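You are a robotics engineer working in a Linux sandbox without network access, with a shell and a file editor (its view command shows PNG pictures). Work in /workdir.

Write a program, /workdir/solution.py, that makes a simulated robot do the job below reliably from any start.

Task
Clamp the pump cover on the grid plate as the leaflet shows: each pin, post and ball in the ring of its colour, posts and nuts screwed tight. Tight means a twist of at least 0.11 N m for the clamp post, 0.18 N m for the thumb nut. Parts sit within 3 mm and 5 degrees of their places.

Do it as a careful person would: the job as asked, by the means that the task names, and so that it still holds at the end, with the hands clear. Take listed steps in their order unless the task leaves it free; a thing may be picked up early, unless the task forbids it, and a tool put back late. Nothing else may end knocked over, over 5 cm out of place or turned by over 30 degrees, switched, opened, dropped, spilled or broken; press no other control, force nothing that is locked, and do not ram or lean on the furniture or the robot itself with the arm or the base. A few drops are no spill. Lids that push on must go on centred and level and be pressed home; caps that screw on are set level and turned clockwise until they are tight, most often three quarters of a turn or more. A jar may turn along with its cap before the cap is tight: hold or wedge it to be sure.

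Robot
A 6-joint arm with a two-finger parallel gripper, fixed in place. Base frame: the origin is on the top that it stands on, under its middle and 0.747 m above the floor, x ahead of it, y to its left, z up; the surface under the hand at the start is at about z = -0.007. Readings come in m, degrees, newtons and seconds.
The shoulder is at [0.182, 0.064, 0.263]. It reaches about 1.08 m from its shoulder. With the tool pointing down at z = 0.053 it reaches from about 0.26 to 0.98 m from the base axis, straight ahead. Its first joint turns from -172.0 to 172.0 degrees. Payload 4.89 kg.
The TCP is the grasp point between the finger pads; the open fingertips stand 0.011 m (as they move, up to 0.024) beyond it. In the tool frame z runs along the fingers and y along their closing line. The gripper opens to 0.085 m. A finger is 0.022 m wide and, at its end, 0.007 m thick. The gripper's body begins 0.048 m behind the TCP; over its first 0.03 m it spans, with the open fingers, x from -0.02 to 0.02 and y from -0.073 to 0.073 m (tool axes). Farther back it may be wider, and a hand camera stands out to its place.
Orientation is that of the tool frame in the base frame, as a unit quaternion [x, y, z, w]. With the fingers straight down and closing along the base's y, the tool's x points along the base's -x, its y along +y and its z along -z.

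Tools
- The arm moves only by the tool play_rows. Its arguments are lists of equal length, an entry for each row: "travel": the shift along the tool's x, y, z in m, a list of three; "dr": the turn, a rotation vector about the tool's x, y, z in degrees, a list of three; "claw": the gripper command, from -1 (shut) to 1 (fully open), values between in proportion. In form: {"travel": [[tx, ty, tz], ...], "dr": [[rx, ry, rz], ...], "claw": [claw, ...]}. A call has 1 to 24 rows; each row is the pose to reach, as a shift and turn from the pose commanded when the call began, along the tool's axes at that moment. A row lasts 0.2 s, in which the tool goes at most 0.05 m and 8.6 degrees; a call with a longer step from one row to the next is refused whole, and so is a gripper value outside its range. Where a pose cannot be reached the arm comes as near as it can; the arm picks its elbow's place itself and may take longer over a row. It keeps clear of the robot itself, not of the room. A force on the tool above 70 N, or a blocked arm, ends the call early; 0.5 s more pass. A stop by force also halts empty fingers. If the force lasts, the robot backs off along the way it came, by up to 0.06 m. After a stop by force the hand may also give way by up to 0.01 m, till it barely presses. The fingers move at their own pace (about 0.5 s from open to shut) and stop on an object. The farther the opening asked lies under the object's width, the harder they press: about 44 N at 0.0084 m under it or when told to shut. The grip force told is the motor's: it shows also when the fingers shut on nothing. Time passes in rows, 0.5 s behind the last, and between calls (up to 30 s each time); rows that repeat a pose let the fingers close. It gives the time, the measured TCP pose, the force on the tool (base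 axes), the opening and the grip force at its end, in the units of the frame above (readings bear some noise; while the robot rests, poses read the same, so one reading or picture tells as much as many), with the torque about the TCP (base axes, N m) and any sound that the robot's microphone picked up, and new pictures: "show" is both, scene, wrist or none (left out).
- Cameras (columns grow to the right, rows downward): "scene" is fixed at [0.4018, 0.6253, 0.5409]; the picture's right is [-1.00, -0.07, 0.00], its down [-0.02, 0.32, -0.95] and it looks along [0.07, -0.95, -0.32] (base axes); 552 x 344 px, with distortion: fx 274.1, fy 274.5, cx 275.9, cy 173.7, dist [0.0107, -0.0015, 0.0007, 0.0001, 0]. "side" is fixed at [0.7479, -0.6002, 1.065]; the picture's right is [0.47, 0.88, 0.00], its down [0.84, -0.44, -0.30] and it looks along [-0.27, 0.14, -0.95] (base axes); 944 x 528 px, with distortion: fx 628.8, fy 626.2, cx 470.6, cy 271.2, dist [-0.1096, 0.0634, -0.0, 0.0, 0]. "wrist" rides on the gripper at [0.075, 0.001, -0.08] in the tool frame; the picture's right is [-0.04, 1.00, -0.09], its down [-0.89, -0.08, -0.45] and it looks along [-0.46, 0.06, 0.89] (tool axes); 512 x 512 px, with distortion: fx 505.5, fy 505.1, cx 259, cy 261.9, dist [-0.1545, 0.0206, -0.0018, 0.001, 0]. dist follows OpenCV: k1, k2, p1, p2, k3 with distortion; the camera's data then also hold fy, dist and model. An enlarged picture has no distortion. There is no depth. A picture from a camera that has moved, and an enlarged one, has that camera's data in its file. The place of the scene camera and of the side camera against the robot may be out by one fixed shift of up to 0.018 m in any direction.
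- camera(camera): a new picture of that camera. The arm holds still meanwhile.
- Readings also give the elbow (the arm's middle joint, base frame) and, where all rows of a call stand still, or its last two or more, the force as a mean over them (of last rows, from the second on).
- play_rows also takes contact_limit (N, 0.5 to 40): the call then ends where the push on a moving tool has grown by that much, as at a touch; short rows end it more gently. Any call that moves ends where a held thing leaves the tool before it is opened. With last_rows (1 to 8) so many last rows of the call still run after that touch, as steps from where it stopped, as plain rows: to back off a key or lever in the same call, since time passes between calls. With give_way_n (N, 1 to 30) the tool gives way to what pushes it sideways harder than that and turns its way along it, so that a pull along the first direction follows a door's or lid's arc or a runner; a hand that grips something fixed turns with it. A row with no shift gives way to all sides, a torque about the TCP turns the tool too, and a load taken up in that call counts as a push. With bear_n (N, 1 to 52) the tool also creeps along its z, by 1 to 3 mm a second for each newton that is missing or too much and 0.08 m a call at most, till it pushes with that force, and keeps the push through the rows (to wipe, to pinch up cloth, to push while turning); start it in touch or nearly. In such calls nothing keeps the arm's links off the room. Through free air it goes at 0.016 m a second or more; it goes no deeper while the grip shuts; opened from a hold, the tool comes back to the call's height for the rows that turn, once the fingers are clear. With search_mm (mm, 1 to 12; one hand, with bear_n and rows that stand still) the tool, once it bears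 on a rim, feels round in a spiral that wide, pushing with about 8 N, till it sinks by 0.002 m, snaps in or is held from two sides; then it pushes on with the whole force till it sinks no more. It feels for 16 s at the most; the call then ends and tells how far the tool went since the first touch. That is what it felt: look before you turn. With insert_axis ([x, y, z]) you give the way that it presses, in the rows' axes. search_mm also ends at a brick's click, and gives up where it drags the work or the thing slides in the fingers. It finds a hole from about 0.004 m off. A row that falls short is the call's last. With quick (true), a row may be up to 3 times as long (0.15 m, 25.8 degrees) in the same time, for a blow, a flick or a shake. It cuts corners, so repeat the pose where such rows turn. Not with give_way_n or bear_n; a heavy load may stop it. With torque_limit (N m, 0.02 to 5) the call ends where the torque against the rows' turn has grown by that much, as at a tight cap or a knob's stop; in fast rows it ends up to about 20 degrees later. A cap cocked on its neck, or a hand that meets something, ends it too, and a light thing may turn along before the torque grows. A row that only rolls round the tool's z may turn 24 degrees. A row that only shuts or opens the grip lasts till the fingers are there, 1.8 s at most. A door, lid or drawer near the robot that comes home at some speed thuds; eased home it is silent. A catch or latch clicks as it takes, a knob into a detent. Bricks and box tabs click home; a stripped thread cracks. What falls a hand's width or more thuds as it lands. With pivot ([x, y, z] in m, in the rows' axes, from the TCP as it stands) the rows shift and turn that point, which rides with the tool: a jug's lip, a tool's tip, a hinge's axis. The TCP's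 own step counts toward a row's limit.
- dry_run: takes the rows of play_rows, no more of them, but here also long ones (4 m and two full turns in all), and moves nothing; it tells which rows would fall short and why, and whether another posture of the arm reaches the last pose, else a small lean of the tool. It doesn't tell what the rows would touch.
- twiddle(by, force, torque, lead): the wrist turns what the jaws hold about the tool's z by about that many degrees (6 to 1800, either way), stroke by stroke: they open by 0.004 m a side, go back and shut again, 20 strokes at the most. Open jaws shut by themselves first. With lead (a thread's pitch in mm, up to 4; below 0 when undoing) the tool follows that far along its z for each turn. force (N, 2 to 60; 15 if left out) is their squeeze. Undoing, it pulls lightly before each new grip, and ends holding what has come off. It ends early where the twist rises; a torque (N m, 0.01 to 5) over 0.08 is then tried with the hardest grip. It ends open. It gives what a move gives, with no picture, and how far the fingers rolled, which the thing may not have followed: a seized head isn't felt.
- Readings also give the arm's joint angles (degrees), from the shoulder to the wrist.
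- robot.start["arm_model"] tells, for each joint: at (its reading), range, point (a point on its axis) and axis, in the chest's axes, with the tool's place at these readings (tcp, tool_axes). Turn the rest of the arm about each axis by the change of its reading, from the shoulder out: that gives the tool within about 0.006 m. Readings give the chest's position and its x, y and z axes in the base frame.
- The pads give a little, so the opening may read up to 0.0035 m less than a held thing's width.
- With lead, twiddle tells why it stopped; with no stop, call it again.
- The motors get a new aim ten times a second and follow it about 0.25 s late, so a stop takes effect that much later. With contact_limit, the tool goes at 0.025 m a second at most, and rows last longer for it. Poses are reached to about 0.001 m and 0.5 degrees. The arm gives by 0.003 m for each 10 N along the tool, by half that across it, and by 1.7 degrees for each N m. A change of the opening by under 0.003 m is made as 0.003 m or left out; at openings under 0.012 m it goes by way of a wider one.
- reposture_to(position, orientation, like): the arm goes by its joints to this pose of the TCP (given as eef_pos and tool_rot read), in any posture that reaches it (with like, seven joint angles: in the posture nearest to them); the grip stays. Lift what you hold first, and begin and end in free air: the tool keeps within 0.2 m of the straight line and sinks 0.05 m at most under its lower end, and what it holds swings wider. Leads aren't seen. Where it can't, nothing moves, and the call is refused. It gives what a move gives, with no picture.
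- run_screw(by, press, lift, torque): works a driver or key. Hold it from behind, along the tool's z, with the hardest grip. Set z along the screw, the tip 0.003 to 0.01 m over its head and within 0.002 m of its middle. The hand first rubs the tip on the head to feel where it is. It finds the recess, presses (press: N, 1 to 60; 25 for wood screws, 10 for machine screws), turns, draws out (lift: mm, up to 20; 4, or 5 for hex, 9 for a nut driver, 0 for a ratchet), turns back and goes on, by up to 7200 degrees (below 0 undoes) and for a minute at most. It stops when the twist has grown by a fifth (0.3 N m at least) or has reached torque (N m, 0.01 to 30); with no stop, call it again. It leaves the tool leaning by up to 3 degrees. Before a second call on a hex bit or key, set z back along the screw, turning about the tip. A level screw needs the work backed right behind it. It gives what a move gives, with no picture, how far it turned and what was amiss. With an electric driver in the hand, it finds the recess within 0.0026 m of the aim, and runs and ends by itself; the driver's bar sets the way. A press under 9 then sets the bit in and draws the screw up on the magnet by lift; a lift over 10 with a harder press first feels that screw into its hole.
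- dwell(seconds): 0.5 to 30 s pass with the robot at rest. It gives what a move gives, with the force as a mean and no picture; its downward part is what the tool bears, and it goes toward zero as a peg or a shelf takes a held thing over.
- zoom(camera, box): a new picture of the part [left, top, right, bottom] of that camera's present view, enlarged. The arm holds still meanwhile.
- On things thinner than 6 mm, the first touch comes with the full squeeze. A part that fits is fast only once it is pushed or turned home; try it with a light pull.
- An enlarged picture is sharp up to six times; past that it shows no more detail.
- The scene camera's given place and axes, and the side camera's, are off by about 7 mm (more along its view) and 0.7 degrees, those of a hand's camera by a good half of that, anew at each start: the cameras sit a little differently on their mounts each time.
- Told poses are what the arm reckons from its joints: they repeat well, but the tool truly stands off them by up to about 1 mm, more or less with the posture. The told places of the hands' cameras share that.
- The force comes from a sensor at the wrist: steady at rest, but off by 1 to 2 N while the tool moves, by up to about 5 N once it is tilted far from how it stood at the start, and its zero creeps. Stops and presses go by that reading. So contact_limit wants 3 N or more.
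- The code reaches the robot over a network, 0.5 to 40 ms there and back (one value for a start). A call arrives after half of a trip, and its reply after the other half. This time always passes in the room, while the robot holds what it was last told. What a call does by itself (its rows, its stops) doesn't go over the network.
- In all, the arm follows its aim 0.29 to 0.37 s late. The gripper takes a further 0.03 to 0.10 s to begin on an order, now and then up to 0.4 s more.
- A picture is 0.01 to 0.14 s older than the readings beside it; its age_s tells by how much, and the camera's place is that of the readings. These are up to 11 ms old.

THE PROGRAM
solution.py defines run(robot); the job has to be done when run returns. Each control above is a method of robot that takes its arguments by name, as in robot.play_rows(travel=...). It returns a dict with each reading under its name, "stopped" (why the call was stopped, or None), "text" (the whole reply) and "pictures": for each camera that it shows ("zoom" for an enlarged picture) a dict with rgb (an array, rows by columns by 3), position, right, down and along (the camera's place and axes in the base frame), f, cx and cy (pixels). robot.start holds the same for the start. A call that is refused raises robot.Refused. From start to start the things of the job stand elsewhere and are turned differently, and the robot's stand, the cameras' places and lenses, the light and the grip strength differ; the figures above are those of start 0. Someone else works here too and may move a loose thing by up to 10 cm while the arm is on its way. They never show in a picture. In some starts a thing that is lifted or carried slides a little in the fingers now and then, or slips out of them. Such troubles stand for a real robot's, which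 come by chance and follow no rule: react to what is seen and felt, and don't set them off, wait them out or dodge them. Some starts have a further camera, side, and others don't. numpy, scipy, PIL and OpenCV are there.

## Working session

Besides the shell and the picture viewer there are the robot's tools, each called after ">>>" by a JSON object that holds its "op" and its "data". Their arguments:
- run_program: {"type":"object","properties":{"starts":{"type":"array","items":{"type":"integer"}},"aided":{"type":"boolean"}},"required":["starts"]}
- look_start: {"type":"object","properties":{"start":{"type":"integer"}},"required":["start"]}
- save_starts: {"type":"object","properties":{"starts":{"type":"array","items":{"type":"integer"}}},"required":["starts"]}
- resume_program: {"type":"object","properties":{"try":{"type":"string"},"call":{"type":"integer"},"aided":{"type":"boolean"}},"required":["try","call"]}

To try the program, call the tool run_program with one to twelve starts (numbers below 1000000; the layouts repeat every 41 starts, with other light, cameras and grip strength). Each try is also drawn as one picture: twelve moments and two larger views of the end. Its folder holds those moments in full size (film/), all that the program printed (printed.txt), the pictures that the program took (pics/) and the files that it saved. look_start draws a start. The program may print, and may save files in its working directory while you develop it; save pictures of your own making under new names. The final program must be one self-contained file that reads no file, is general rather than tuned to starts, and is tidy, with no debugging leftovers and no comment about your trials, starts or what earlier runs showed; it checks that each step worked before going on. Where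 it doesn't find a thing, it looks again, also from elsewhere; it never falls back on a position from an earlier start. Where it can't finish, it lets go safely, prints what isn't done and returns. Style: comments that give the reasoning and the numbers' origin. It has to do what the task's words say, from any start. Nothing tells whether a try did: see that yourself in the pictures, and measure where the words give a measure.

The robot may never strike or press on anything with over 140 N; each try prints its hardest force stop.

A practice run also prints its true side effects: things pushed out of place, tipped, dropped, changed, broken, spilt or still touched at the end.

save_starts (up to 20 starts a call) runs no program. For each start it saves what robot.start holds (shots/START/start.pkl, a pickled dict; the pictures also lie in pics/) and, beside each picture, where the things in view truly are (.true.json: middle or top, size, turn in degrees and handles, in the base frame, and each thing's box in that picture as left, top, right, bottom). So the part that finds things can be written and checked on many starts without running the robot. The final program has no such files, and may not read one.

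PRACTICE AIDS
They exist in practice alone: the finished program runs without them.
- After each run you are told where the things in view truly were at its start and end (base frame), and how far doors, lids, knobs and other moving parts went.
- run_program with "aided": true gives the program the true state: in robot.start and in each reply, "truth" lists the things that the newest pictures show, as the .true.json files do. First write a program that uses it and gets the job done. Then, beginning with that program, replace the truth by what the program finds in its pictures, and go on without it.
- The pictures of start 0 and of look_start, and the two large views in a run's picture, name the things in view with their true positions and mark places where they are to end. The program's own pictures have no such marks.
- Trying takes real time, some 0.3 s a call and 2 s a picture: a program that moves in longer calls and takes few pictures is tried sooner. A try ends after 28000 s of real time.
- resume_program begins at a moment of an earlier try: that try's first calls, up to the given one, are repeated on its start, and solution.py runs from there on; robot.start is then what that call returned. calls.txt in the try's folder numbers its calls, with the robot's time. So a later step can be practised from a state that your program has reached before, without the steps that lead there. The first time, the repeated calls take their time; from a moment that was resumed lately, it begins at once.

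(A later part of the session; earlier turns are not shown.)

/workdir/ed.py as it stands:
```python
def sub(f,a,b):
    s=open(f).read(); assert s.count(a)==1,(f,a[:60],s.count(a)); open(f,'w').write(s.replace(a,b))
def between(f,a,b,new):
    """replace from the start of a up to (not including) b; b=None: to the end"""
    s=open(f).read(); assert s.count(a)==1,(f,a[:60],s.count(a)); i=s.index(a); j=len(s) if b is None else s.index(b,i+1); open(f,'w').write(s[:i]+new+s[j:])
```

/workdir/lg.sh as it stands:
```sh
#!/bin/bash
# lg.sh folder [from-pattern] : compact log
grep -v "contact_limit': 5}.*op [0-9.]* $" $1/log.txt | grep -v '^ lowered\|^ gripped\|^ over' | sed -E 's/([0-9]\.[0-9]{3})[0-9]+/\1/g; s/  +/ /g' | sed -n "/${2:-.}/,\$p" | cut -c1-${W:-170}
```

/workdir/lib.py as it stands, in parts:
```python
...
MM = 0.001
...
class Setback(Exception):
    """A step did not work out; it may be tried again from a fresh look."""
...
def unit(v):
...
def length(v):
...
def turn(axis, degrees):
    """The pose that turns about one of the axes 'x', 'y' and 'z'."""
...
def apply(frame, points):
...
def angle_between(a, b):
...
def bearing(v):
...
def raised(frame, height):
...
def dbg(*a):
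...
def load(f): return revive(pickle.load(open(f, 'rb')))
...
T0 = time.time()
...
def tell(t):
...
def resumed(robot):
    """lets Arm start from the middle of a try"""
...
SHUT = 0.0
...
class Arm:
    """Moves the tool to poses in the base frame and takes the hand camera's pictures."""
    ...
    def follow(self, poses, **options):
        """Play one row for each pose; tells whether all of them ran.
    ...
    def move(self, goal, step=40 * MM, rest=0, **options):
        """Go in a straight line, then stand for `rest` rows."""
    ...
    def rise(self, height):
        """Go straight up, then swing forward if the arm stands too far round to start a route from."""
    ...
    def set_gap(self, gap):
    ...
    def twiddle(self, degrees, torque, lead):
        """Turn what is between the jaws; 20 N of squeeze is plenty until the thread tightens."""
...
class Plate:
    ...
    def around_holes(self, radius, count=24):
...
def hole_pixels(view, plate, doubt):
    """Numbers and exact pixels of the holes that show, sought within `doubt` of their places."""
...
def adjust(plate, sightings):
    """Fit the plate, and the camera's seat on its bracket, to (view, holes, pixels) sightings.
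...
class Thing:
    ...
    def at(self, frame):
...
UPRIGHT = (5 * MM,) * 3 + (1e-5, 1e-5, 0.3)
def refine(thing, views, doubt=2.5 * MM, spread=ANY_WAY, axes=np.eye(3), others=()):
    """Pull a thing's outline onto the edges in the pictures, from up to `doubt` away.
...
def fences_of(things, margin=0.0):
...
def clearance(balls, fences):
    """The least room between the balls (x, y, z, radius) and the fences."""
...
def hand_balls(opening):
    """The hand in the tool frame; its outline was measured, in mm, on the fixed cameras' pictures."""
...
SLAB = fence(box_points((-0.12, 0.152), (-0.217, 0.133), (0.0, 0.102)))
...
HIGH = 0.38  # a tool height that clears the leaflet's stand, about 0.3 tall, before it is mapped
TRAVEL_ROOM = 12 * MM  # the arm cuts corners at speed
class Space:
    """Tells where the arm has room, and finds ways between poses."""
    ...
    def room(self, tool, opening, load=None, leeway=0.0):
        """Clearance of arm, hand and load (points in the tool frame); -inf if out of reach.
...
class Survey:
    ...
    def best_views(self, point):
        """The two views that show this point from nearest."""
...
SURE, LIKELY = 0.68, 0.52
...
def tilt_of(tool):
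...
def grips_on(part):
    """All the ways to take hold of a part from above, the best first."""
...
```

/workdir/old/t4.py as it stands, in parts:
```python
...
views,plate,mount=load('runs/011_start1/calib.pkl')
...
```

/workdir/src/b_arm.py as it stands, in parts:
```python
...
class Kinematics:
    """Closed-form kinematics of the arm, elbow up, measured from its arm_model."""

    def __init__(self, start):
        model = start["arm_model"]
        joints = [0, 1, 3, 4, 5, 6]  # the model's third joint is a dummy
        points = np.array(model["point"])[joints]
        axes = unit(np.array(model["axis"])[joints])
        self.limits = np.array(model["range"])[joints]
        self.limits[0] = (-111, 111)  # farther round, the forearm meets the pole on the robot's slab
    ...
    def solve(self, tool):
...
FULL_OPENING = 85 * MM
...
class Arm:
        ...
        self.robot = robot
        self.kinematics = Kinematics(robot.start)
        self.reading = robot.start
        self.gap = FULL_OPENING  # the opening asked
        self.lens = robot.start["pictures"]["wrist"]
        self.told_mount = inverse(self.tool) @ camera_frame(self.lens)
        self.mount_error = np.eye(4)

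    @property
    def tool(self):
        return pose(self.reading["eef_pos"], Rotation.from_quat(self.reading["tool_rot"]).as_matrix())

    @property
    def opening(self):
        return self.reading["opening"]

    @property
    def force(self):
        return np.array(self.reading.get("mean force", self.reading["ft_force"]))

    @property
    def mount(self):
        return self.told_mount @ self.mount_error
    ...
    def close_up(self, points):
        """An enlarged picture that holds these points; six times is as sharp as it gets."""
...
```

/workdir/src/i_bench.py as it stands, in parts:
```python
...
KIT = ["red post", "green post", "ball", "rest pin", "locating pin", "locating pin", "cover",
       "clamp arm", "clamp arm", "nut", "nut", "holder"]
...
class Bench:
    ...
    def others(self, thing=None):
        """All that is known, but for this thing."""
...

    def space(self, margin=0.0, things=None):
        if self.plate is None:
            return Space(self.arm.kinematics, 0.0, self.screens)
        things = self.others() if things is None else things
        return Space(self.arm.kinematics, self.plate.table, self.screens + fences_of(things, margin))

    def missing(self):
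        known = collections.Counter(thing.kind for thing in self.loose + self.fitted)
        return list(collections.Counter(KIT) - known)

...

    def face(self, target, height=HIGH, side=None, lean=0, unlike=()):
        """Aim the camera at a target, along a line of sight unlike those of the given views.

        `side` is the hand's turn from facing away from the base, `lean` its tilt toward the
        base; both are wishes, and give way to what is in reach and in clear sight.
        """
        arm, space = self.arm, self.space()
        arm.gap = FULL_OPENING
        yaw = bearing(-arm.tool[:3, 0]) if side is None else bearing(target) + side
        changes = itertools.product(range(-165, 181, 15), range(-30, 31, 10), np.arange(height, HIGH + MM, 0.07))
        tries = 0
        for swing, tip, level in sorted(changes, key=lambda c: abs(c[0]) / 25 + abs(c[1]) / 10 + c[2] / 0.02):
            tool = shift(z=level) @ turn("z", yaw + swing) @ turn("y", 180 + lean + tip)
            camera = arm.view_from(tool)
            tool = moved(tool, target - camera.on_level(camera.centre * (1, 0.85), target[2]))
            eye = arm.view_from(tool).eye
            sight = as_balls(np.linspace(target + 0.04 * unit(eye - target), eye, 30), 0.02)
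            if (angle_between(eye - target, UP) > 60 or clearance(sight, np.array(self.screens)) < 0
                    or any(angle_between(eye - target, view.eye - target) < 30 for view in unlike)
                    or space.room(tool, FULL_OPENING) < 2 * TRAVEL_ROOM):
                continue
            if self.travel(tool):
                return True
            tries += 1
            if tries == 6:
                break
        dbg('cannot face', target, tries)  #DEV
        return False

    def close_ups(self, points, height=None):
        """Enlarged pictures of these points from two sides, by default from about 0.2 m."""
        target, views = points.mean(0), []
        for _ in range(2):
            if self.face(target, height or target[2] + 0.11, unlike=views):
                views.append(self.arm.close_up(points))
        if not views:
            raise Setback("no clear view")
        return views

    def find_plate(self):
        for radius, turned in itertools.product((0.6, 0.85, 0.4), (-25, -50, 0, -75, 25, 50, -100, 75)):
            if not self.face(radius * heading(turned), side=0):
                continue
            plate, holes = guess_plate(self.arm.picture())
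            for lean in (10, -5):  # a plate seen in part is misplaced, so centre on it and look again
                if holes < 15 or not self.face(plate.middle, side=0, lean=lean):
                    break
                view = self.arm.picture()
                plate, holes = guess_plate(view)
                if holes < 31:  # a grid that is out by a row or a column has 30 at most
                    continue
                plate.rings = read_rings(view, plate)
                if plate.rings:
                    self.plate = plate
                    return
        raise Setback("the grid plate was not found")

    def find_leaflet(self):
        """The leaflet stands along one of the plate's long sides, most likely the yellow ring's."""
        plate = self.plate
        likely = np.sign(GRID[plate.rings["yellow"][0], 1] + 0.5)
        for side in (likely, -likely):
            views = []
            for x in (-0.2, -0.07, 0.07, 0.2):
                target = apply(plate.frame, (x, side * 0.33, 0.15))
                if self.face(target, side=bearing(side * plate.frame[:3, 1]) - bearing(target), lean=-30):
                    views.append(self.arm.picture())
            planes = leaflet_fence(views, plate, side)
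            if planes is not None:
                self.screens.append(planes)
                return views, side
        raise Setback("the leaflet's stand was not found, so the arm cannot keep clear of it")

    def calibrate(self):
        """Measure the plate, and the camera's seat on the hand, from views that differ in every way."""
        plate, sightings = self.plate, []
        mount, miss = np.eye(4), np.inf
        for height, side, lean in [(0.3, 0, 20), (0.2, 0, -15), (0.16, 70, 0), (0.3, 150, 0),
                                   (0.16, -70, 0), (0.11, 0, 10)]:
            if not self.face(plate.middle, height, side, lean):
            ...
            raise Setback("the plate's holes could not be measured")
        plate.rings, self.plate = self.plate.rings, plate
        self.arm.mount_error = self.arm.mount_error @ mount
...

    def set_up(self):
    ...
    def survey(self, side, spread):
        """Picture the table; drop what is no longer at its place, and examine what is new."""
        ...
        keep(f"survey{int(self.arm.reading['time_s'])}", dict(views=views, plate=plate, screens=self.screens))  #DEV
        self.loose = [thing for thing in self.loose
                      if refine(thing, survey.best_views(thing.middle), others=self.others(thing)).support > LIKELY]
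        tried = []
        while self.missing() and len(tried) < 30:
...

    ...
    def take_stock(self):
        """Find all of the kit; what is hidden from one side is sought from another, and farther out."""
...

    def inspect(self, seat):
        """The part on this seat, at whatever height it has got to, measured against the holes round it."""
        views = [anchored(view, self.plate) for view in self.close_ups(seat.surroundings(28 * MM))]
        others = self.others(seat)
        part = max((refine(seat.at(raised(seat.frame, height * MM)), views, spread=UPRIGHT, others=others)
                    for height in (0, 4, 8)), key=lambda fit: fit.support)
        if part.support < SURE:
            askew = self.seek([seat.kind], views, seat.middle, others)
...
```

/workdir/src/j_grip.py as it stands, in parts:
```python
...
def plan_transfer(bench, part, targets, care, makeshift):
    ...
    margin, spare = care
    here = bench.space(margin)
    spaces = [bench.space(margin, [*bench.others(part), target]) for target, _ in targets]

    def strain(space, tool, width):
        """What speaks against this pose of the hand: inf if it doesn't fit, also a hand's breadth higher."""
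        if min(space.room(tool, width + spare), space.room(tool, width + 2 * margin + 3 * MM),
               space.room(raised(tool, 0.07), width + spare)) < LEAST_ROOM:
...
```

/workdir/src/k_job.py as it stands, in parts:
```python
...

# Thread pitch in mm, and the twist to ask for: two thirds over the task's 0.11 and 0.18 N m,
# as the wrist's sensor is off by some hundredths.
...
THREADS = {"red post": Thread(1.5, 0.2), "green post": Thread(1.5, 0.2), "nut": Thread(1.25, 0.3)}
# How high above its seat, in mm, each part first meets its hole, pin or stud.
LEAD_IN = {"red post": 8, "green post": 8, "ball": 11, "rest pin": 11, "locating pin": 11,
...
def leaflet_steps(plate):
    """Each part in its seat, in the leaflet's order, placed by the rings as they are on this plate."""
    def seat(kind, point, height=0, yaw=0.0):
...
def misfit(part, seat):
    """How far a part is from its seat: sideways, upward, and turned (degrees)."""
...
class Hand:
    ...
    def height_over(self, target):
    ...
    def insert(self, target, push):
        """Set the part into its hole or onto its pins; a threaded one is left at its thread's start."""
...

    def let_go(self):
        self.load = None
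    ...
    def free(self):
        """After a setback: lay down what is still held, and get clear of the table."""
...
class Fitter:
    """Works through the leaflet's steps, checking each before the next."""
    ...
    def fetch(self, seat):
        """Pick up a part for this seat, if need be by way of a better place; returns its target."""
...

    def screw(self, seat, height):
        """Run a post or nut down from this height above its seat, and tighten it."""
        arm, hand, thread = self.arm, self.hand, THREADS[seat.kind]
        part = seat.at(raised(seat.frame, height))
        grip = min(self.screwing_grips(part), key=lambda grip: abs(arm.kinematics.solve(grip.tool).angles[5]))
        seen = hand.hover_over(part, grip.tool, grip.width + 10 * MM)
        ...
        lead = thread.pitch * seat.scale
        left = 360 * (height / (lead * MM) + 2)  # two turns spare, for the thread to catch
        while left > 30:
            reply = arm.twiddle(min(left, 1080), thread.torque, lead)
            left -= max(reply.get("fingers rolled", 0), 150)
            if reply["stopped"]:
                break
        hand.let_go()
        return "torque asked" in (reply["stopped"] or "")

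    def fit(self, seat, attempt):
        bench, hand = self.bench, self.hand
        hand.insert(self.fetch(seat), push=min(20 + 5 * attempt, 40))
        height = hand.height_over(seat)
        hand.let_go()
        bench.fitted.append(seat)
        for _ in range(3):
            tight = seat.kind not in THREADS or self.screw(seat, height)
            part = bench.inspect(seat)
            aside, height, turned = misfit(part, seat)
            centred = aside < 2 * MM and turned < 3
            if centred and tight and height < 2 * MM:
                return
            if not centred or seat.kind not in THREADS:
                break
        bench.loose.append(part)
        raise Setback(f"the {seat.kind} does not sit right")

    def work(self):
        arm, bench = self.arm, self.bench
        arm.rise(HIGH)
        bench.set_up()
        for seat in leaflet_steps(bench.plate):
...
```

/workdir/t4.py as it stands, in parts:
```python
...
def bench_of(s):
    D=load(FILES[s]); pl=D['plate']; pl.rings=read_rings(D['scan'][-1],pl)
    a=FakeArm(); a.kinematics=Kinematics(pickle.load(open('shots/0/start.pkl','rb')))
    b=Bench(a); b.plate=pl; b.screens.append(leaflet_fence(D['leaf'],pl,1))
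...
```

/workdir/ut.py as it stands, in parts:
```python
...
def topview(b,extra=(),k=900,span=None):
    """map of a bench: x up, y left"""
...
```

```bash
cd /workdir && ls runs/023_start13 | head; tail -22 runs/023_start13/*.py 2>/dev/null | head -20; sed -n 195,204p runs/020_start13/calls.txt
cat > exp9.py <<'E'
def run(robot):
    resumed(robot); arm=Arm(robot); arm.gap=arm.opening; sc=0.974
    def look(tag):
        home=arm.tool; r=robot.camera(camera='scene'); T=r['truth']
        g=lambda n: min([t for t in T if t['name']==n],key=lambda t:length(np.array(t['centre'])-home[:3,3]))
        dbg(tag,'tool %.1f'%bearing(home[:3,0]),'post',g('clamp post')['yaw'],'T',arm.reading['ft_torque'][2],'op',arm.opening,'g',arm.reading['grasp_force'],(arm.reading['stopped'] or '')[:30])
    look('start')
    arm.set_gap(SHUT); look('shut'); home=arm.tool; a=0
    for k in range(12):
        a+=1.5; arm.move(home@turn('z',a)); look(a)
        if arm.reading['ft_torque'][2]>.4: break
    for k in range(8):
        a-=4; arm.move(home@turn('z',a)); look(a)
    for k in range(16):
        a+=3; arm.move(home@turn('z',a)); look(a)
        if arm.reading['ft_torque'][2]>.4: break
    arm.set_gap(.032); look('open')
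    for t in (.2,.2,.3,.3,.4):
        arm.twiddle(200,t,1.5*sc); look(t)
E
python3 build.py exp9.py
```

```text
calls.txt
film
film.png
log.txt
pics
printed.txt
solution.py
        print(f"Not finished: {trouble}.")
    fitter.arm.rise(HIGH)


def run(robot):
    resumed(robot); arm=Arm(robot); arm.gap=arm.opening; sc=SC
    def look(tag):
        home=arm.tool; r=robot.camera(camera='wrist'); T=r['truth']
        t=min([t for t in T if t['name']=='clamp arm'],key=lambda t:length(np.array(t['centre'])-home[:3,3]))
        n=min([t for t in T if t['name']=='thumb nut'],key=lambda t:length(np.array(t['centre'])-home[:3,3]))
        dbg(tag,'tool %.1f'%bearing(home[:3,0]),'arm',t['yaw'],t['tilt'],'nut',n['yaw'],'T',arm.reading['ft_torque'][2],'F',arm.force)
    arm.twiddle(900,.05,1.25*sc); arm.twiddle(420,.05,1.25*sc); look('near')
    arm.set_gap(SHUT); look('shut')
    for d in [6]*6+[3]*22+[-4]*12+[4]*14:
        if d>0 and abs(arm.reading['ft_torque'][2])>0.33: continue
        arm.reading=robot.play_rows(travel=[[0,0,d/360*1.2*MM]]*2,dr=[[0,0,d]]*2,claw=[-1]*2); look(d)
SC=0.974

_run = run
def run(robot):
195 383.6 s zoom
196 384.6 s play_rows
197 387.2 s play_rows
198 388.5 s play_rows
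199 451.0 s twiddle
200 506.7 s twiddle
201 508.0 s play_rows
202 509.7 s play_rows
203 512.2 s play_rows
204 512.3 s zoom
```

>>> {"op": "resume_program", "data": {"try": "020_start13", "call": 200, "aided": true}}

```text
start 13: the program ran to its end; ended at 608 s after 88 calls; force stops 0; side effects: none; picture: runs/025_start13/film.png
truly, at the start (base frame, m): locating pin middle [0.462, -0.262, 0.018], turned -101.0 degrees; locating pin middle [0.429, -0.045, 0.018], turned -151.0 degrees; rest pin middle [0.515, -0.049, 0.013], turned -164.0 degrees; tooling ball middle [0.572, -0.302, 0.027], turned 113.0 degrees; pump cover middle [0.874, -0.096, 0.011], turned -173.0 degrees; clamp arm middle [0.763, -0.07, 0.002], turned 8.0 degrees; clamp arm middle [0.73, -0.289, 0.002], turned 56.0 degrees; clamp post middle [0.305, -0.079, 0.008], turned -67.0 degrees; thumb nut middle [0.83, -0.314, 0.006], turned 53.0 degrees; clamp post middle [0.727, -0.135, 0.011], turned -2.0 degrees; thumb nut middle [0.596, -0.013, 0.006], turned -131.0 degrees; fixture leaflet middle [0.619, 0.168, 0.135], turned 0.0 degrees; pin holder middle [0.358, -0.184, 0.006], turned 11.0 degrees
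truly, at the end (base frame, m): locating pin middle [0.462, -0.262, 0.018], turned -101.0 degrees; locating pin middle [0.429, -0.045, 0.018], turned -151.0 degrees; rest pin middle [0.515, -0.049, 0.013], turned -164.0 degrees; tooling ball middle [0.572, -0.302, 0.027], turned 113.0 degrees; pump cover middle [0.874, -0.096, 0.011], turned -173.0 degrees; clamp arm middle [0.763, -0.07, 0.002], turned 8.0 degrees; clamp arm middle [0.73, -0.289, 0.002], turned 56.0 degrees; clamp post middle [0.305, -0.079, 0.008], turned -67.0 degrees; thumb nut middle [0.83, -0.314, 0.006], turned 53.0 degrees; clamp post middle [0.691, -0.159, 0.032], turned 0.0 degrees; thumb nut middle [0.596, -0.013, 0.006], turned -131.0 degrees; fixture leaflet middle [0.619, 0.168, 0.135], turned 0.0 degrees; pin holder middle [0.358, -0.184, 0.006], turned 11.0 degrees
```

```bash
cd /workdir && W=130 ./lg.sh runs/025_start13 | sed 's/the twist at the wrist rose to.*/TIGHT/'
```

```text
start tool 149.2 post 0.0 T 0.0 op 0.032 g 0.1 TIGHT
shut tool 149.2 post 0.0 T 0.01 op 0.021 g 29.3 
1.5 tool 147.8 post -2.0 T 0.09 op 0.021 g 29.8 
3.0 tool 146.3 post -2.0 T 0.28 op 0.021 g 30.0 
4.5 tool 144.8 post -2.0 T 0.31 op 0.020 g 30.3 
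6.0 tool 143.3 post -2.0 T 0.32 op 0.021 g 30.4 
7.5 tool 141.7 post -2.0 T 0.38 op 0.021 g 29.8 
9.0 tool 140.4 post -2.0 T 0.4 op 0.021 g 29.7 
10.5 tool 138.4 post -2.0 T 0.36 op 0.021 g 30.0 
12.0 tool 136.9 post -2.0 T 0.29 op 0.021 g 30.5 
13.5 tool 135.7 post -2.0 T 0.33 op 0.021 g 29.5 
15.0 tool 134.3 post -2.0 T 0.33 op 0.021 g 29.6 
16.5 tool 132.5 post -2.0 T 0.28 op 0.021 g 29.7 
18.0 tool 131.0 post -2.0 T 0.28 op 0.021 g 29.9 
14.0 tool 134.5 post 2.0 T -0.11 op 0.021 g 29.8 
10.0 tool 139.3 post 7.0 T -0.11 op 0.021 g 29.6 
6.0 tool 143.2 post 10.0 T -0.09 op 0.021 g 30.2 
2.0 tool 147.1 post 14.0 T -0.08 op 0.021 g 30.0 
-2.0 tool 151.3 post 18.0 T -0.06 op 0.021 g 30.2 
-6.0 tool 155.0 post 22.0 T -0.04 op 0.021 g 29.8 
-10.0 tool 159.2 post 26.0 T -0.02 op 0.021 g 29.9 
-14.0 tool 163.1 post 30.0 T -0.03 op 0.021 g 29.8 
-11.0 tool 160.6 post 28.0 T 0.01 op 0.021 g 30.5 
-8.0 tool 157.2 post 24.0 T 0.02 op 0.021 g 29.9 
-5.0 tool 154.1 post 21.0 T 0.03 op 0.021 g 29.8 
-2.0 tool 151.2 post 18.0 T 0.04 op 0.021 g 29.7 
1.0 tool 148.1 post 16.0 T 0.04 op 0.021 g 29.9 
4.0 tool 145.3 post 13.0 T 0.07 op 0.021 g 30.2 
7.0 tool 142.3 post 10.0 T 0.08 op 0.021 g 30.0 
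10.0 tool 138.9 post 7.0 T 0.09 op 0.021 g 29.5 
13.0 tool 136.5 post 4.0 T 0.1 op 0.021 g 29.5 
16.0 tool 133.2 post 1.0 T 0.09 op 0.021 g 29.9 
19.0 tool 129.9 post -2.0 T 0.18 op 0.021 g 29.5 
22.0 tool 127.1 post -2.0 T 0.21 op 0.021 g 29.9 
25.0 tool 124.3 post -2.0 T 0.24 op 0.021 g 29.6 
28.0 tool 121.3 post -2.0 T 0.33 op 0.020 g 30.1 
31.0 tool 118.4 post -2.0 T 0.4 op 0.021 g 29.9 
34.0 tool 115.0 post -2.0 T 0.35 op 0.021 g 29.9 
open tool 114.2 post -2.0 T -0.01 op 0.032 g 0.1 
 [558s] {'by': 200} [ 691.1 -159.5 47.7] F [0.3, -0.28, 0.07] op 0.032 fingers rolled: 5.0 | strokes: 2 | stopped: the twist at th
0.2 tool 107.2 post 3.0 T -0.01 op 0.032 g 0.1 TIGHT
 [570s] {'by': 200} [ 690.9 -160.2 47.7] F [0.45, -0.23, -0.15] op 0.032 fingers rolled: 5.0 | strokes: 2 | stopped: the twist at 
0.2 tool 93.7 post 1.0 T -0.01 op 0.032 g 0.0 TIGHT
 [582s] {'by': 200} [ 690.6 -160.4 47.8] F [0.39, 0.13, -0.04] op 0.032 fingers rolled: 12.0 | strokes: 2 | stopped: the twist at 
0.3 tool 76.3 post 1.0 T -0.02 op 0.032 g 0.0 TIGHT
 [594s] {'by': 200} [ 690. -160.3 48.1] F [-0.03, 0.04, -0.41] op 0.032 fingers rolled: 12.0 | strokes: 2 | stopped: the twist at 
0.3 tool 55.5 post 1.0 T -0.01 op 0.032 g 0.0 TIGHT
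 [608s] {'by': 200} [ 690.3 -160.3 48.5] F [0.35, 0.07, -0.16] op 0.032 fingers rolled: 30.0 | strokes: 2 | stopped: the twist at 
0.4 tool 72.6 post 0.0 T 0.0 op 0.032 g 0.0 TIGHT
```

```bash
cd /workdir
cat > exp9.py <<'E'
def run(robot):
    resumed(robot); arm=Arm(robot); arm.gap=arm.opening; sc=0.974
    def look(tag):
        home=arm.tool; r=robot.camera(camera='scene'); T=r['truth']
        g=lambda n: min([t for t in T if t['name']==n],key=lambda t:length(np.array(t['centre'])-home[:3,3]))
        dbg(tag,'tool %.1f'%bearing(home[:3,0]),'post',g('clamp post')['yaw'],'arm',g('clamp arm')['yaw'],'nut',g('thumb nut')['yaw'],'T',arm.reading['ft_torque'][2],'op %.1f'%(arm.opening*1000),'g',arm.reading['grasp_force'],(arm.reading['stopped'] or '')[:30])
    look('start')
    arm.set_gap(SHUT); look('shut'); home=arm.tool; a=0
    for k in range(18):
        a+=3; arm.move(home@turn('z',a)); look(a)
    arm.set_gap(.036); look('open')
    for t in (.3,.45):
        arm.twiddle(200,t,1.25*sc); look(t)
        arm.set_gap(SHUT); look('shut'); home=arm.tool
        arm.follow([home@turn('z',a) for a in range(2,31,2)]); look('30')
        arm.set_gap(.036); look('open')
E
python3 build.py exp9.py
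```

```text
(no output)
```

>>> {"op": "resume_program", "data": {"try": "020_start13", "call": 578, "aided": true}}

```text
start 13: the program ran to its end; ended at 1534 s after 58 calls; force stops 0; side effects: none; picture: runs/026_start13/film.png
truly, at the start (base frame, m): locating pin middle [0.462, -0.262, 0.018], turned -101.0 degrees; locating pin middle [0.429, -0.045, 0.018], turned -151.0 degrees; rest pin middle [0.515, -0.049, 0.013], turned -164.0 degrees; tooling ball middle [0.572, -0.302, 0.027], turned 113.0 degrees; pump cover middle [0.874, -0.096, 0.011], turned -173.0 degrees; clamp arm middle [0.763, -0.07, 0.002], turned 8.0 degrees; clamp arm middle [0.73, -0.289, 0.002], turned 56.0 degrees; clamp post middle [0.305, -0.079, 0.008], turned -67.0 degrees; thumb nut middle [0.83, -0.314, 0.006], turned 53.0 degrees; clamp post middle [0.727, -0.135, 0.011], turned -2.0 degrees; thumb nut middle [0.596, -0.013, 0.006], turned -131.0 degrees; fixture leaflet middle [0.619, 0.168, 0.135], turned 0.0 degrees; pin holder middle [0.358, -0.184, 0.006], turned 11.0 degrees
truly, at the end (base frame, m): locating pin middle [0.576, -0.178, 0.021], turned -133.0 degrees; locating pin middle [0.633, -0.169, 0.021], turned 96.0 degrees; rest pin middle [0.6, -0.144, 0.016], turned -177.0 degrees; tooling ball middle [0.672, -0.221, 0.03], turned -142.0 degrees; pump cover middle [0.603, -0.163, 0.046], turned 10.0 degrees; clamp arm middle [0.669, -0.159, 0.049], turned -179.0 degrees; clamp arm middle [0.538, -0.185, 0.049], turned 10.0 degrees; clamp post middle [0.518, -0.187, 0.032], turned 119.0 degrees; thumb nut middle [0.83, -0.314, 0.006], turned 53.0 degrees; clamp post middle [0.691, -0.159, 0.032], turned -2.0 degrees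; thumb nut middle [0.691, -0.159, 0.063], turned -145.0 degrees; fixture leaflet middle [0.619, 0.168, 0.135], turned 0.0 degrees; pin holder middle [0.358, -0.184, 0.006], turned 11.0 degrees
```

```bash
cd /workdir && W=130 ./lg.sh runs/026_start13 | sed 's/the twist at the wrist rose to.*/TIGHT/'
```

```text
start tool 61.2 post 2.0 arm -167.0 nut -127.0 T -0.03 op 38.1 g 0.1 TIGHT
shut tool 61.2 post 2.0 arm -167.0 nut -128.0 T -0.01 op 25.0 g 29.3 
3 tool 58.3 post 0.0 arm -170.0 nut -130.0 T 0.09 op 25.0 g 29.8 
6 tool 55.8 post -2.0 arm -172.0 nut -132.0 T 0.27 op 25.3 g 30.0 
9 tool 51.9 post -2.0 arm -172.0 nut -133.0 T 0.27 op 25.3 g 30.1 
12 tool 49.3 post -2.0 arm -172.0 nut -134.0 T 0.24 op 25.3 g 29.8 
15 tool 45.9 post -2.0 arm -173.0 nut -134.0 T 0.21 op 25.3 g 29.8 
18 tool 43.4 post -2.0 arm -173.0 nut -134.0 T 0.19 op 25.3 g 30.3 
21 tool 39.9 post -2.0 arm -173.0 nut -135.0 T 0.13 op 25.3 g 30.1 
24 tool 37.0 post -2.0 arm -173.0 nut -135.0 T 0.12 op 25.3 g 29.6 
27 tool 34.5 post -2.0 arm -173.0 nut -135.0 T 0.04 op 25.0 g 29.7 
30 tool 31.2 post -2.0 arm -173.0 nut -135.0 T 0.13 op 24.3 g 29.2 
33 tool 28.4 post -2.0 arm -173.0 nut -135.0 T 0.3 op 24.3 g 30.0 
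36 tool 25.3 post -2.0 arm -174.0 nut -136.0 T 0.3 op 25.0 g 29.9 
39 tool 22.1 post -2.0 arm -174.0 nut -137.0 T 0.28 op 25.0 g 29.6 
42 tool 19.0 post -2.0 arm -174.0 nut -138.0 T 0.26 op 25.3 g 30.1 
45 tool 16.4 post -2.0 arm -175.0 nut -138.0 T 0.27 op 25.3 g 29.7 
48 tool 13.1 post -2.0 arm -175.0 nut -139.0 T 0.28 op 25.3 g 29.9 
51 tool 10.1 post -2.0 arm -175.0 nut -139.0 T 0.23 op 25.3 g 30.0 
54 tool 7.1 post -2.0 arm -175.0 nut -139.0 T 0.19 op 25.3 g 30.2 
open tool 6.7 post -2.0 arm -175.0 nut -139.0 T -0.02 op 36.5 g 0.1 
 [1490s] {'by': 200} [ 691.3 -158.8 85.1] F [0.34, 0.54, -0.83] op 0.038 fingers rolled: 0.0 | strokes: 2 | stopped: the twist at 
0.3 tool 172.9 post 3.0 arm -171.0 nut -135.0 T -0.03 op 38.1 g 0.0 TIGHT
shut tool 172.9 post 3.0 arm -171.0 nut -135.0 T 0.0 op 25.3 g 29.9 
30 tool 143.5 post -2.0 arm -176.0 nut -140.0 T 0.25 op 24.3 g 30.3 
open tool 143.0 post -2.0 arm -176.0 nut -140.0 T -0.01 op 35.8 g 0.0 
 [1527s] {'by': 200} [ 690.8 -158.7 84.9] F [0.67, 0.17, -0.37] op 0.037 fingers rolled: 160.0 | strokes: 4 | stopped: the twist a
0.45 tool 123.5 post -2.0 arm -178.0 nut -144.0 T -0.04 op 37.8 g 0.1 TIGHT
shut tool 123.5 post -2.0 arm -178.0 nut -144.0 T -0.03 op 25.3 g 29.8 
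30 tool 94.1 post -2.0 arm -179.0 nut -145.0 T 0.23 op 25.3 g 29.5 
open tool 93.6 post -2.0 arm -179.0 nut -145.0 T -0.02 op 36.5 g 0.0 
```

```bash
cd /workdir && python3 - <<'E'
s=open('exp9.py').read()
s=s[:s.index("    look('start')")]+'''    look('start')
    r=arm.twiddle(900,.8,1.25*sc); look('.8'); dbg(r['text'][-300:])
    r=arm.twiddle(900,.55,1.25*sc); look('.55'); dbg(r['text'][-300:])
'''
open('exp9.py','w').write(s)
E
python3 build.py exp9.py
```

```text
(no output)
```

>>> {"op": "resume_program", "data": {"try": "020_start13", "call": 578, "aided": true}}

```text
start 13: the program ran to its end; ended at 1575 s after 6 calls; force stops 0; side effects: none; picture: runs/027_start13/film.png
truly, at the start (base frame, m): locating pin middle [0.462, -0.262, 0.018], turned -101.0 degrees; locating pin middle [0.429, -0.045, 0.018], turned -151.0 degrees; rest pin middle [0.515, -0.049, 0.013], turned -164.0 degrees; tooling ball middle [0.572, -0.302, 0.027], turned 113.0 degrees; pump cover middle [0.874, -0.096, 0.011], turned -173.0 degrees; clamp arm middle [0.763, -0.07, 0.002], turned 8.0 degrees; clamp arm middle [0.73, -0.289, 0.002], turned 56.0 degrees; clamp post middle [0.305, -0.079, 0.008], turned -67.0 degrees; thumb nut middle [0.83, -0.314, 0.006], turned 53.0 degrees; clamp post middle [0.727, -0.135, 0.011], turned -2.0 degrees; thumb nut middle [0.596, -0.013, 0.006], turned -131.0 degrees; fixture leaflet middle [0.619, 0.168, 0.135], turned 0.0 degrees; pin holder middle [0.358, -0.184, 0.006], turned 11.0 degrees
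truly, at the end (base frame, m): tooling ball middle [0.672, -0.221, 0.03], turned -142.0 degrees; pump cover middle [0.603, -0.163, 0.046], turned 10.0 degrees; clamp arm middle [0.669, -0.159, 0.049], turned -180.0 degrees; clamp arm middle [0.538, -0.185, 0.049], turned 10.0 degrees; clamp post middle [0.518, -0.187, 0.032], turned 119.0 degrees; thumb nut middle [0.83, -0.314, 0.006], turned 53.0 degrees; clamp post middle [0.691, -0.159, 0.032], turned -2.0 degrees; thumb nut middle [0.691, -0.159, 0.063], turned -151.0 degrees; fixture leaflet middle [0.619, 0.168, 0.135], turned 0.0 degrees; pin holder middle [0.358, -0.184, 0.006], turned 11.0 degrees
```

```bash
cd /workdir && W=260 ./lg.sh runs/027_start13 | grep -v "^chest\|^elbow\|^joint"
```

```text
start tool 61.2 post 2.0 arm -167.0 nut -127.0 T -0.03 op 38.1 g 0.1 the twist at the wrist rose to
 [1515s] {'by': 900} [ 690.7 -159. 84.3] F [-0.02, 0.53, -0.9] op 0.038 fingers rolled: 900.0 | strokes: 6
.8 tool 62.9 post -2.0 arm -176.0 nut -144.0 T -0.02 op 38.4 g 0.0 
-0.9]
ft_torque: [-0.06, -0.05, -0.02]
opening: 0.038
grasp_force: 0.0
fingers rolled: 900.0
strokes: 6
 [1575s] {'by': 900} [ 691.1 -158.6 80.3] F [0.05, 0.16, -0.9] op 0.038 fingers rolled: 780.0 | strokes: 5
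.55 tool 4.6 post -2.0 arm -180.0 nut -151.0 T -0.01 op 38.1 g 0.1 
0.9]
ft_torque: [0.01, -0.02, -0.01]
opening: 0.038
grasp_force: 0.1
fingers rolled: 780.0
strokes: 5
```

```bash
cd /workdir
python3 - <<'E'
from ed import *
import pickle
print(pickle.load(open('shots/0/start.pkl','rb'))['arm_model']['range'])
f='src/k_job.py'
between(f,'# Thread pitch in mm','# How high above its seat','''# Thread pitch in mm, and the twist in N m that the task calls tight.
Thread = collections.namedtuple("Thread", "pitch tight")
THREADS = {"red post": Thread(1.5, 0.11), "green post": Thread(1.5, 0.11), "nut": Thread(1.25, 0.18)}
FIRM = 0.26  # the twist aimed at: well over both, and about what the pads can pass on
''')
between(f,'''        while left > 30:
            reply = arm.twiddle''','    def fit(self','''        while left > 30:
            reply = arm.twiddle(min(left, 1080), 1.2 * thread.tight, lead)
            left -= max(reply.get("fingers rolled", 0), 150)
            if reply["stopped"]:
                break
        twist = hand.tighten()
        hand.let_go()
        return twist > thread.tight + 0.03  # the wrist's sensor is off by a few hundredths

''')
sub(f,'''    def let_go(self):''','''    def tighten(self):
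        """Turn what is between the jaws clockwise, step by step; returns the greatest twist felt.

        This has to come last, since twiddle ends by rolling back a few degrees.
        """
        arm = self.arm
        start, zero, twist = arm.tool, arm.twist, 0.0
        arm.set_gap(SHUT)
        for roll in range(3, 40, 3):  # the pads bite best once in each 30 degrees of the knurl
            arm.move(start @ turn("z", roll))
            twist = max(twist, arm.twist - zero)
            if twist > FIRM:
                break
        dbg(' tightened', roll, twist, arm.reading['joint angles'][-1], arm.reading['grasp_force'])  #DEV
        return twist

    def let_go(self):''')
sub('src/b_arm.py','''    @property
    def mount(self):''','''    @property
    def twist(self):
        """The torque against a clockwise turn about the vertical."""
        return self.reading["ft_torque"][2]

    @property
    def mount(self):''')
f='src/i_bench.py'
sub(f,'''    def face(self, target, height=HIGH, side=None, lean=0, unlike=()):
        """Aim the camera at a target, along a line of sight unlike those of the given views.
''','''    def face(self, target, height=HIGH, side=None, lean=0, suits=lambda sight: True):
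        """Aim the camera at a target, along a line of sight that suits; tells whether it could.
''')
sub(f,'''                    or any(angle_between(eye - target, view.eye - target) < 30 for view in unlike)
                    or space.room(tool, FULL_OPENING) < 2 * TRAVEL_ROOM):''','''                    or not suits(unit(target - eye)) or space.room(tool, FULL_OPENING) < 2 * TRAVEL_ROOM):''')
between(f,'''        target, views = points.mean(0), []''','    def find_plate','''        target = points.mean(0)
        height = height or target[2] + 0.11
        if not self.face(target, height):
            raise Setback("no clear view")
        views = [self.arm.close_up(points)]
        # A part's long edges tell its height only between views that differ across them.
        first, lengthwise = unit(target - views[0].eye), np.linalg.svd(points - target, full_matrices=False)[2][0]
        if (self.face(target, height, suits=lambda sight: length(np.cross(sight - first, lengthwise)) > 0.45)
                or self.face(target, height, suits=lambda sight: length(sight - first) > 0.45)):
            views.append(self.arm.close_up(points))
        return views

''')
sub(f,'''        part = max((refine(seat.at(raised(seat.frame, height * MM)), views, spread=UPRIGHT, others=others)
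                    for height in (0, 4, 8)), key=lambda fit: fit.support)
''','''        part, *proud = (refine(seat.at(raised(seat.frame, height * MM)), views, spread=UPRIGHT, others=others)
                        for height in (0, 4, 8))
        for rival in proud:
            if rival.support > part.support + 0.05:
                part = rival
''')
E
python3 build.py --lib; export OMP_NUM_THREADS=1 OPENBLAS_NUM_THREADS=1; cat > /tmp/t5.py <<'E'
import sys; sys.path.insert(0,'/workdir')
from t4 import *
b=bench_of(43)
p=[t for t in b.loose if t.kind=='red post'][0]; print(tell(p), p.middle, b.plate.table)
sp=b.space(0)
res=[]
for g in grips_on(p):
    po=sp.kinematics.solve(g.tool)
    hb=hand_balls(round(g.width+.005,3)); hb=np.column_stack([apply(g.tool,hb[:,:3]),hb[:,3]])
    own = np.linspace([sp.kinematics.shoulder * (1, 1, 0), po.line[0]], [sp.kinematics.shoulder, po.line[1]], 12)
    ob=(cdist(hb[:, :3], own.reshape(-1, 3)).min(1) - hb[:, 3]).min()
    res.append((round(g.cost),round(tilt_of(g.tool)),round(po.slack,1),round(po.angles[0],1),round(ob*1000),round(clearance(hb,SLAB[None])*1000,1),round(clearance(hb,sp.fences[:1])*1000,1),round(sp.room(g.tool,g.width+.005)*1000,1),round(sp.room(raised(g.tool,.07),g.width+.005)*1000,1)))
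print(len(res),'cost tilt slack pan own slab table room room+')
for r in sorted([r for r in res if r[2]>-3 and r[6]>0.5],key=lambda r:-r[5])[:25]: print(r)
cv2.imwrite('view/a.png',topview(b))
E
python3 /tmp/t5.py
```

```text
[[-170.0, 170.0], [-95.0, 112.0], [0.0, 0.0], [2.0, 164.0], [-66.0, 273.0], [-170.0, 170.0], [-175.0, 175.0]]
#0 red post o=[ 127.4 -215.6    2.1] tilt=90.0 yaw=-108.4 sup=0.00 [ 0.1207 -0.2359  0.0021] -0.008488781840449471
758 cost tilt slack pan own slab table room room+
(146, 61, np.float64(1.7), np.float64(-104.3), 230, 9.0, 2.5, -1.2, 9.0)
(91, 60, np.float64(-2.7), np.float64(-108.7), 229, 8.2, 2.2, -inf, -inf)
(97, 60, np.float64(-2.7), np.float64(-108.7), 229, 8.2, 3.7, -inf, -inf)
(108, 60, np.float64(-2.7), np.float64(-108.7), 229, 8.2, 5.7, -inf, -inf)
(121, 60, np.float64(-2.7), np.float64(-108.7), 229, 8.2, 7.7, -inf, -inf)
(105, 47, np.float64(4.1), np.float64(-101.9), 229, 7.4, 0.6, -1.1, 7.4)
(105, 47, np.float64(4.1), np.float64(-101.9), 229, 7.4, 0.6, -1.1, 7.4)
(117, 47, np.float64(4.1), np.float64(-101.9), 229, 7.4, 2.6, -1.1, 7.4)
(117, 47, np.float64(4.1), np.float64(-101.9), 229, 7.4, 2.6, -1.1, 7.4)
(64, 45, np.float64(-2.7), np.float64(-108.7), 228, 6.9, 2.3, -inf, -inf)
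(69, 45, np.float64(-2.7), np.float64(-108.7), 228, 6.9, 3.8, -inf, -inf)
(78, 45, np.float64(-2.7), np.float64(-108.7), 228, 6.9, 5.8, -inf, -inf)
(91, 45, np.float64(-2.7), np.float64(-108.7), 228, 6.9, 7.8, -inf, -inf)
(63, 21, np.float64(5.9), np.float64(-96.2), 227, 6.6, 0.7, 0.1, 6.6)
(70, 21, np.float64(5.9), np.float64(-96.2), 227, 6.6, 2.7, 0.1, 6.6)
(81, 33, np.float64(6.7), np.float64(-99.3), 222, 6.6, 0.6, -0.2, 6.6)
(81, 33, np.float64(5.5), np.float64(-99.3), 228, 6.6, 0.6, -0.2, 6.6)
(91, 33, np.float64(6.7), np.float64(-99.3), 221, 6.6, 2.6, -0.2, 6.6)
(91, 33, np.float64(5.5), np.float64(-99.3), 228, 6.6, 2.6, -0.2, 6.6)
(42, 30, np.float64(-2.7), np.float64(-108.7), 199, 6.4, 2.3, -inf, -inf)
(45, 30, np.float64(-2.7), np.float64(-108.7), 198, 6.4, 3.8, -inf, -inf)
(53, 30, np.float64(-2.7), np.float64(-108.7), 197, 6.4, 5.8, -inf, -inf)
(64, 30, np.float64(-2.7), np.float64(-108.7), 196, 6.4, 7.8, -inf, -inf)
(30, 15, np.float64(-2.8), np.float64(-108.8), 173, 4.4, 3.9, -inf, -inf)
(34, 15, np.float64(-2.8), np.float64(-108.8), 172, 4.4, 5.9, -inf, -inf)
```

View /workdir/view/a.png

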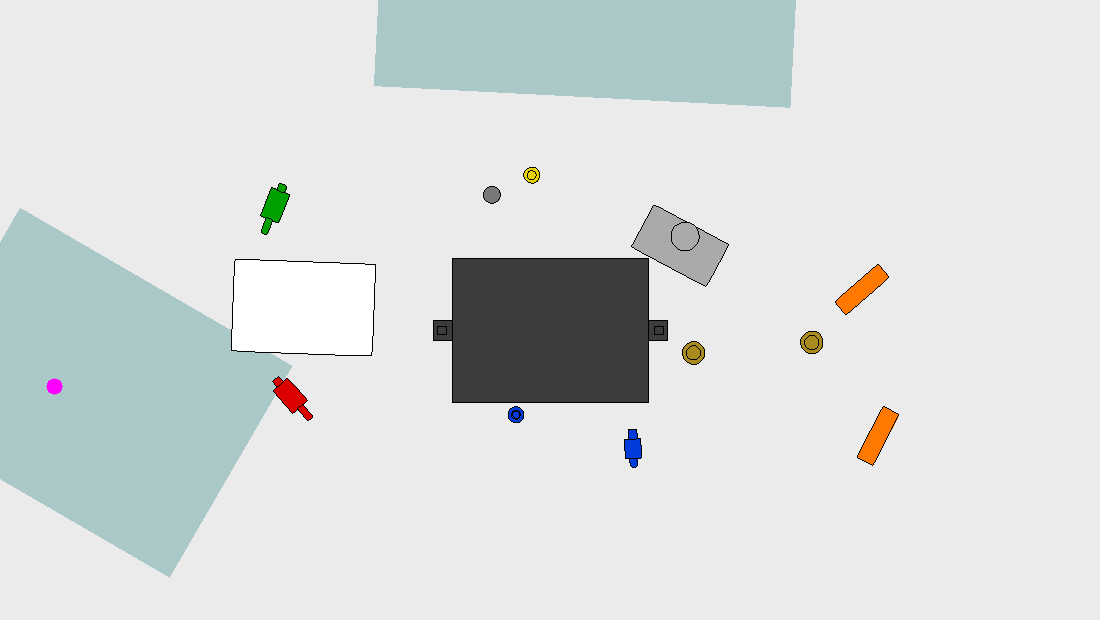

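```bash
cd /workdir && python3 - <<'E'
from ed import *
f='src/i_bench.py'
between(f,'    def space(self','    def missing','''    def space(self, margin=0.0, things=None, gripped=()):
        """The room round these things, by default all. The jaws may reach a little under what they grip."""
        if self.plate is None:
            return Space(self.arm.kinematics, 0.0, self.screens)
        fences = fences_of(self.others() if things is None else things, margin) + fences_of(gripped, -2 * MM)
        return Space(self.arm.kinematics, self.plate.table, self.screens + fences)

''')
f='src/j_grip.py'
sub(f,'''    here = bench.space(margin)
    spaces = [bench.space(margin, [*bench.others(part), target]) for target, _ in targets]
''','''    here = bench.space(margin, bench.others(part), [part])
    spaces = [bench.space(margin, bench.others(part), [target]) for target, _ in targets]
''')
sub(f,'space.room(tool, width + 2 * margin + 3 * MM),','space.room(tool, width + 3 * MM),')
f='src/k_job.py'
sub(f,'''        start, zero, twist = arm.tool, arm.twist, 0.0
        arm.set_gap(SHUT)
''','''        start = arm.tool @ turn("z", min(0, 100 - arm.kinematics.solve(arm.tool).angles[5]))  # room to roll
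        arm.move(start)
        zero, twist = arm.twist, 0.0
        arm.set_gap(SHUT)
''')
sub(f,'centred = aside < 2 * MM and turned < 3','centred = aside < 2 * MM and turned < 2.5')
E
python3 build.py; export OMP_NUM_THREADS=1 OPENBLAS_NUM_THREADS=1; time python3 t4.py | grep -v '^fetch\|^aside'
```

```text
43 17s green:15/15 g12 c4 h50 | PARK | green:45/45 g12 c39 h67 | red p:21/21 g12 c70 h65 | PARK | red p:30/60 g12 c17 h64 | locat:45/45 g12 c44 h65
48 9s green:30/60 g12 c39 h71 | red p:30/60 g12 c17 h71 | ball:34/30 g8 c26 h75 | clamp:15/15 g12 c26 h110
13 13s green:17/15 g12 c37 h59 | PARK | green:30/60 g12 c17 h69 | red p:45/45 g12 c39 h72
17 9s green:45/45 g12 c69 h79 | red p:30/60 g12 c17 h67 | locat:15/15 g12 c4 h95 | clamp:30/30 g12 c39 h100
44 9s green:30/60 g12 c17 h65 | red p:30/60 g12 c17 h65 | ball:30/30 g12 c15 h67 | locat:15/15 g12 c4 h69 | clamp:15/15 g12 c16 h97
45 15s green:45/45 g8 c66 h73 | PARK | red p:15/15 g12 c4 h65 | PARK | red p:30/60 g12 c17 h69 | locat:15/15 g12 c4 h95 | clamp:15/15 g12 c16 h102
46 10s green:45/45 g12 c39 h71 | PARK | red p:33/60 g12 c91 h75 | nut:15/15 g12 c4 h112
47 11s green:30/60 g12 c17 h65 | PARK | red p:30/60 g12 c17 h65 | clamp:30/30 g12 c169 h50 | PARK
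50 16s green:45/45 g12 c39 h70 | red p:30/30 g8 c169 h54 | PARK | red p:45/45 g12 c39 h70
53 18s green:2/15 g12 c1 h65 | PARK | green:33/60 g12 c91 h79 | red p:30/60 g12 c17 h80 | clamp:30/30 g8 c59 h110
55 16s green:45/45 g12 c53 h74 | PARK | red p:30/60 g12 c17 h70 | PARK | ball:30/60 g12 c20 h65
56 13s green:30/60 g12 c17 h70 | locat:7/15 g12 c1 h80 | PARK | red p:30/60 g12 c17 h70 | PARK | ball:30/60 g12 c20 h65
60 7s green:45/45 g12 c39 h70 | red p:45/45 g12 c39 h70 | cover:15/15 g12 c5 h110
real	1m32.282s
user	3m1.268s
sys	0m0.650s
```

```bash
cd /workdir && python3 - <<'E'
from ed import *
f='src/i_bench.py'
sub(f,'''        self.loose = [thing for thing in self.loose
                      if refine(thing, survey.best_views(thing.middle), others=self.others(thing)).support > LIKELY]
''','''        shown = [(thing, survey.best_views(thing.middle)) for thing in self.loose]
        self.loose = [thing for thing, pair in shown
                      if not pair or refine(thing, pair, others=self.others(thing)).support > LIKELY]
''')
sub(f,'''        for side in (likely, -likely):
            views = []
            for x in (-0.2, -0.07, 0.07, 0.2):
                target = apply(plate.frame, (x, side * 0.33, 0.15))
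                if self.face(target, side=bearing(side * plate.frame[:3, 1]) - bearing(target), lean=-30):''',
'''        for (count, lean), side in itertools.product(((4, -30), (7, -10)), (likely, -likely)):
            views = []
            for x in np.linspace(-0.2, 0.2, count):
                target = apply(plate.frame, (x, side * 0.33, 0.15))
                if self.face(target, side=bearing(side * plate.frame[:3, 1]) - bearing(target), lean=lean):''')
between(f,'''        for height, side, lean in [(0.3, 0, 20)''','''        plate.rings, self.plate = self.plate.rings''','''        for height, side, lean in [(0.3, 0, 20), (0.2, 0, -15), (0.16, 70, 0), (0.3, 150, 0), (0.16, -70, 0),
                                   (0.11, 0, 10), (0.25, -140, 10), (0.2, 35, 20), (0.2, -35, -20), (0.25, 110, -10)]:
            if len(sightings) == 6 or not self.face(plate.middle, height, side, lean):
                continue
            view = self.arm.close_up(plate.around_holes(15 * MM).reshape(-1, 3))
            holes, pixels = hole_pixels(view, plate, 12 * MM)
            if len(holes) >= 12:
                sightings.append((view, holes, pixels))
            if len(sightings) >= 2:
                plate, mount, miss = adjust(plate, sightings)
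        dbg('calib', [len(s[1]) for s in sightings], plate.middle, bearing(plate.frame[:3, 0]), plate.scale, miss)  #DEV
        if len(sightings) < 4 or miss > 0.15 * MM:
            raise Setback("the plate's holes could not be measured")
''')
f='src/k_job.py'
between(f,'    def work(self):',None,'''    def persist(self, step):
        """Try a step until it works, freeing the hand after each setback."""
        for attempt in range(self.ATTEMPTS):
            try:
                return step(attempt)
            except Setback as trouble:
                print(f"Setback: {trouble}.")
                dbg('SETBACK', trouble)  #DEV
                self.hand.free()
        raise Setback(f"the same step failed {self.ATTEMPTS} times")

    def work(self):
        bench = self.bench
        self.arm.rise(HIGH)
        self.persist(lambda attempt: bench.set_up())
        for seat in leaflet_steps(bench.plate):
            self.persist(functools.partial(self.fit, seat))
        # Tightening the nuts may have dragged these along, and the hand has worked close to the ball.
        for seat in bench.fitted:
            if seat.kind in ("ball", "cover", "clamp arm"):
                aside, height, turned = misfit(bench.inspect(seat), seat)
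                if max(aside, height) > 3 * MM or turned > 5:
                    raise Setback(f"the {seat.kind} has moved off its place")


def run(robot):
    fitter = Fitter(robot)
    try:
        fitter.work()
        print("The cover is clamped.")
    except (Setback, robot.Refused) as trouble:
        left = collections.Counter(KIT[:-1]) - collections.Counter(seat.kind for seat in fitter.bench.fitted)
        print(f"Not done: {trouble}. Still to be fitted: {', '.join(left.elements()) or 'nothing'}.")
        fitter.hand.free()
    fitter.arm.rise(HIGH)
''')
between(f,'    def fit(self','    def persist','''    def fit(self, seat, attempt):
        bench, hand = self.bench, self.hand
        bench.take_stock()
        dbg(f"=== {seat.kind} attempt {attempt} at {self.arm.reading['time_s']:.0f}s, real {time.time() - T0:.0f}s")  #DEV
        hand.insert(self.fetch(seat), push=min(20 + 5 * attempt, 40))
        part = seat.at(raised(seat.frame, hand.height_over(seat)))
        hand.let_go()
        bench.loose.append(part)
        for _ in range(3):
            tight = seat.kind not in THREADS or self.screw(seat, part)
            bench.loose[-1] = part = bench.inspect(seat, part)
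            aside, height, turned = misfit(part, seat)
            centred = aside < 2 * MM and turned < 2.5
            if centred and tight and height < 2 * MM:
                bench.loose.remove(part)
                bench.fitted.append(seat)
                return
            if not centred or seat.kind not in THREADS:
                break
        raise Setback(f"the {seat.kind} does not sit right")

''')
sub(f,'''    def screw(self, seat, height):
        """Run a post or nut down from this height above its seat, and tighten it."""
        arm, hand, thread = self.arm, self.hand, THREADS[seat.kind]
        part = seat.at(raised(seat.frame, height))
''','''    def screw(self, seat, part):
        """Run a post or nut down onto its seat and tighten it; tells whether it is tight."""
        arm, hand, thread = self.arm, self.hand, THREADS[seat.kind]
''')
sub(f,"left = 360 * (height / (lead * MM) + 2)","left = 360 * (max(misfit(part, seat)[1], 0) / (lead * MM) + 2)")
sub(f,"bench.inspect(seat), seat)","bench.inspect(seat, seat), seat)")
f='src/i_bench.py'
sub(f,'''    def inspect(self, seat):
        """The part on this seat, at whatever height it has got to, measured against the holes round it."""''',
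'''    def inspect(self, seat, known):
        """The part on this seat, `known` in the map, measured against the holes round it."""''')
sub(f,"others = self.others(seat)\n","others = self.others(known)\n")
E
grep -n "def screwing_grips" -A4 src/k_job.py
```

```text
249:    def screwing_grips(self, seat):
250-        """Grips from straight above, all the way round."""
251-        return [grip for grip in grips_on(seat) if grip.cost < 0.01]
252-
253-    def make_room(self, seat, part):
```

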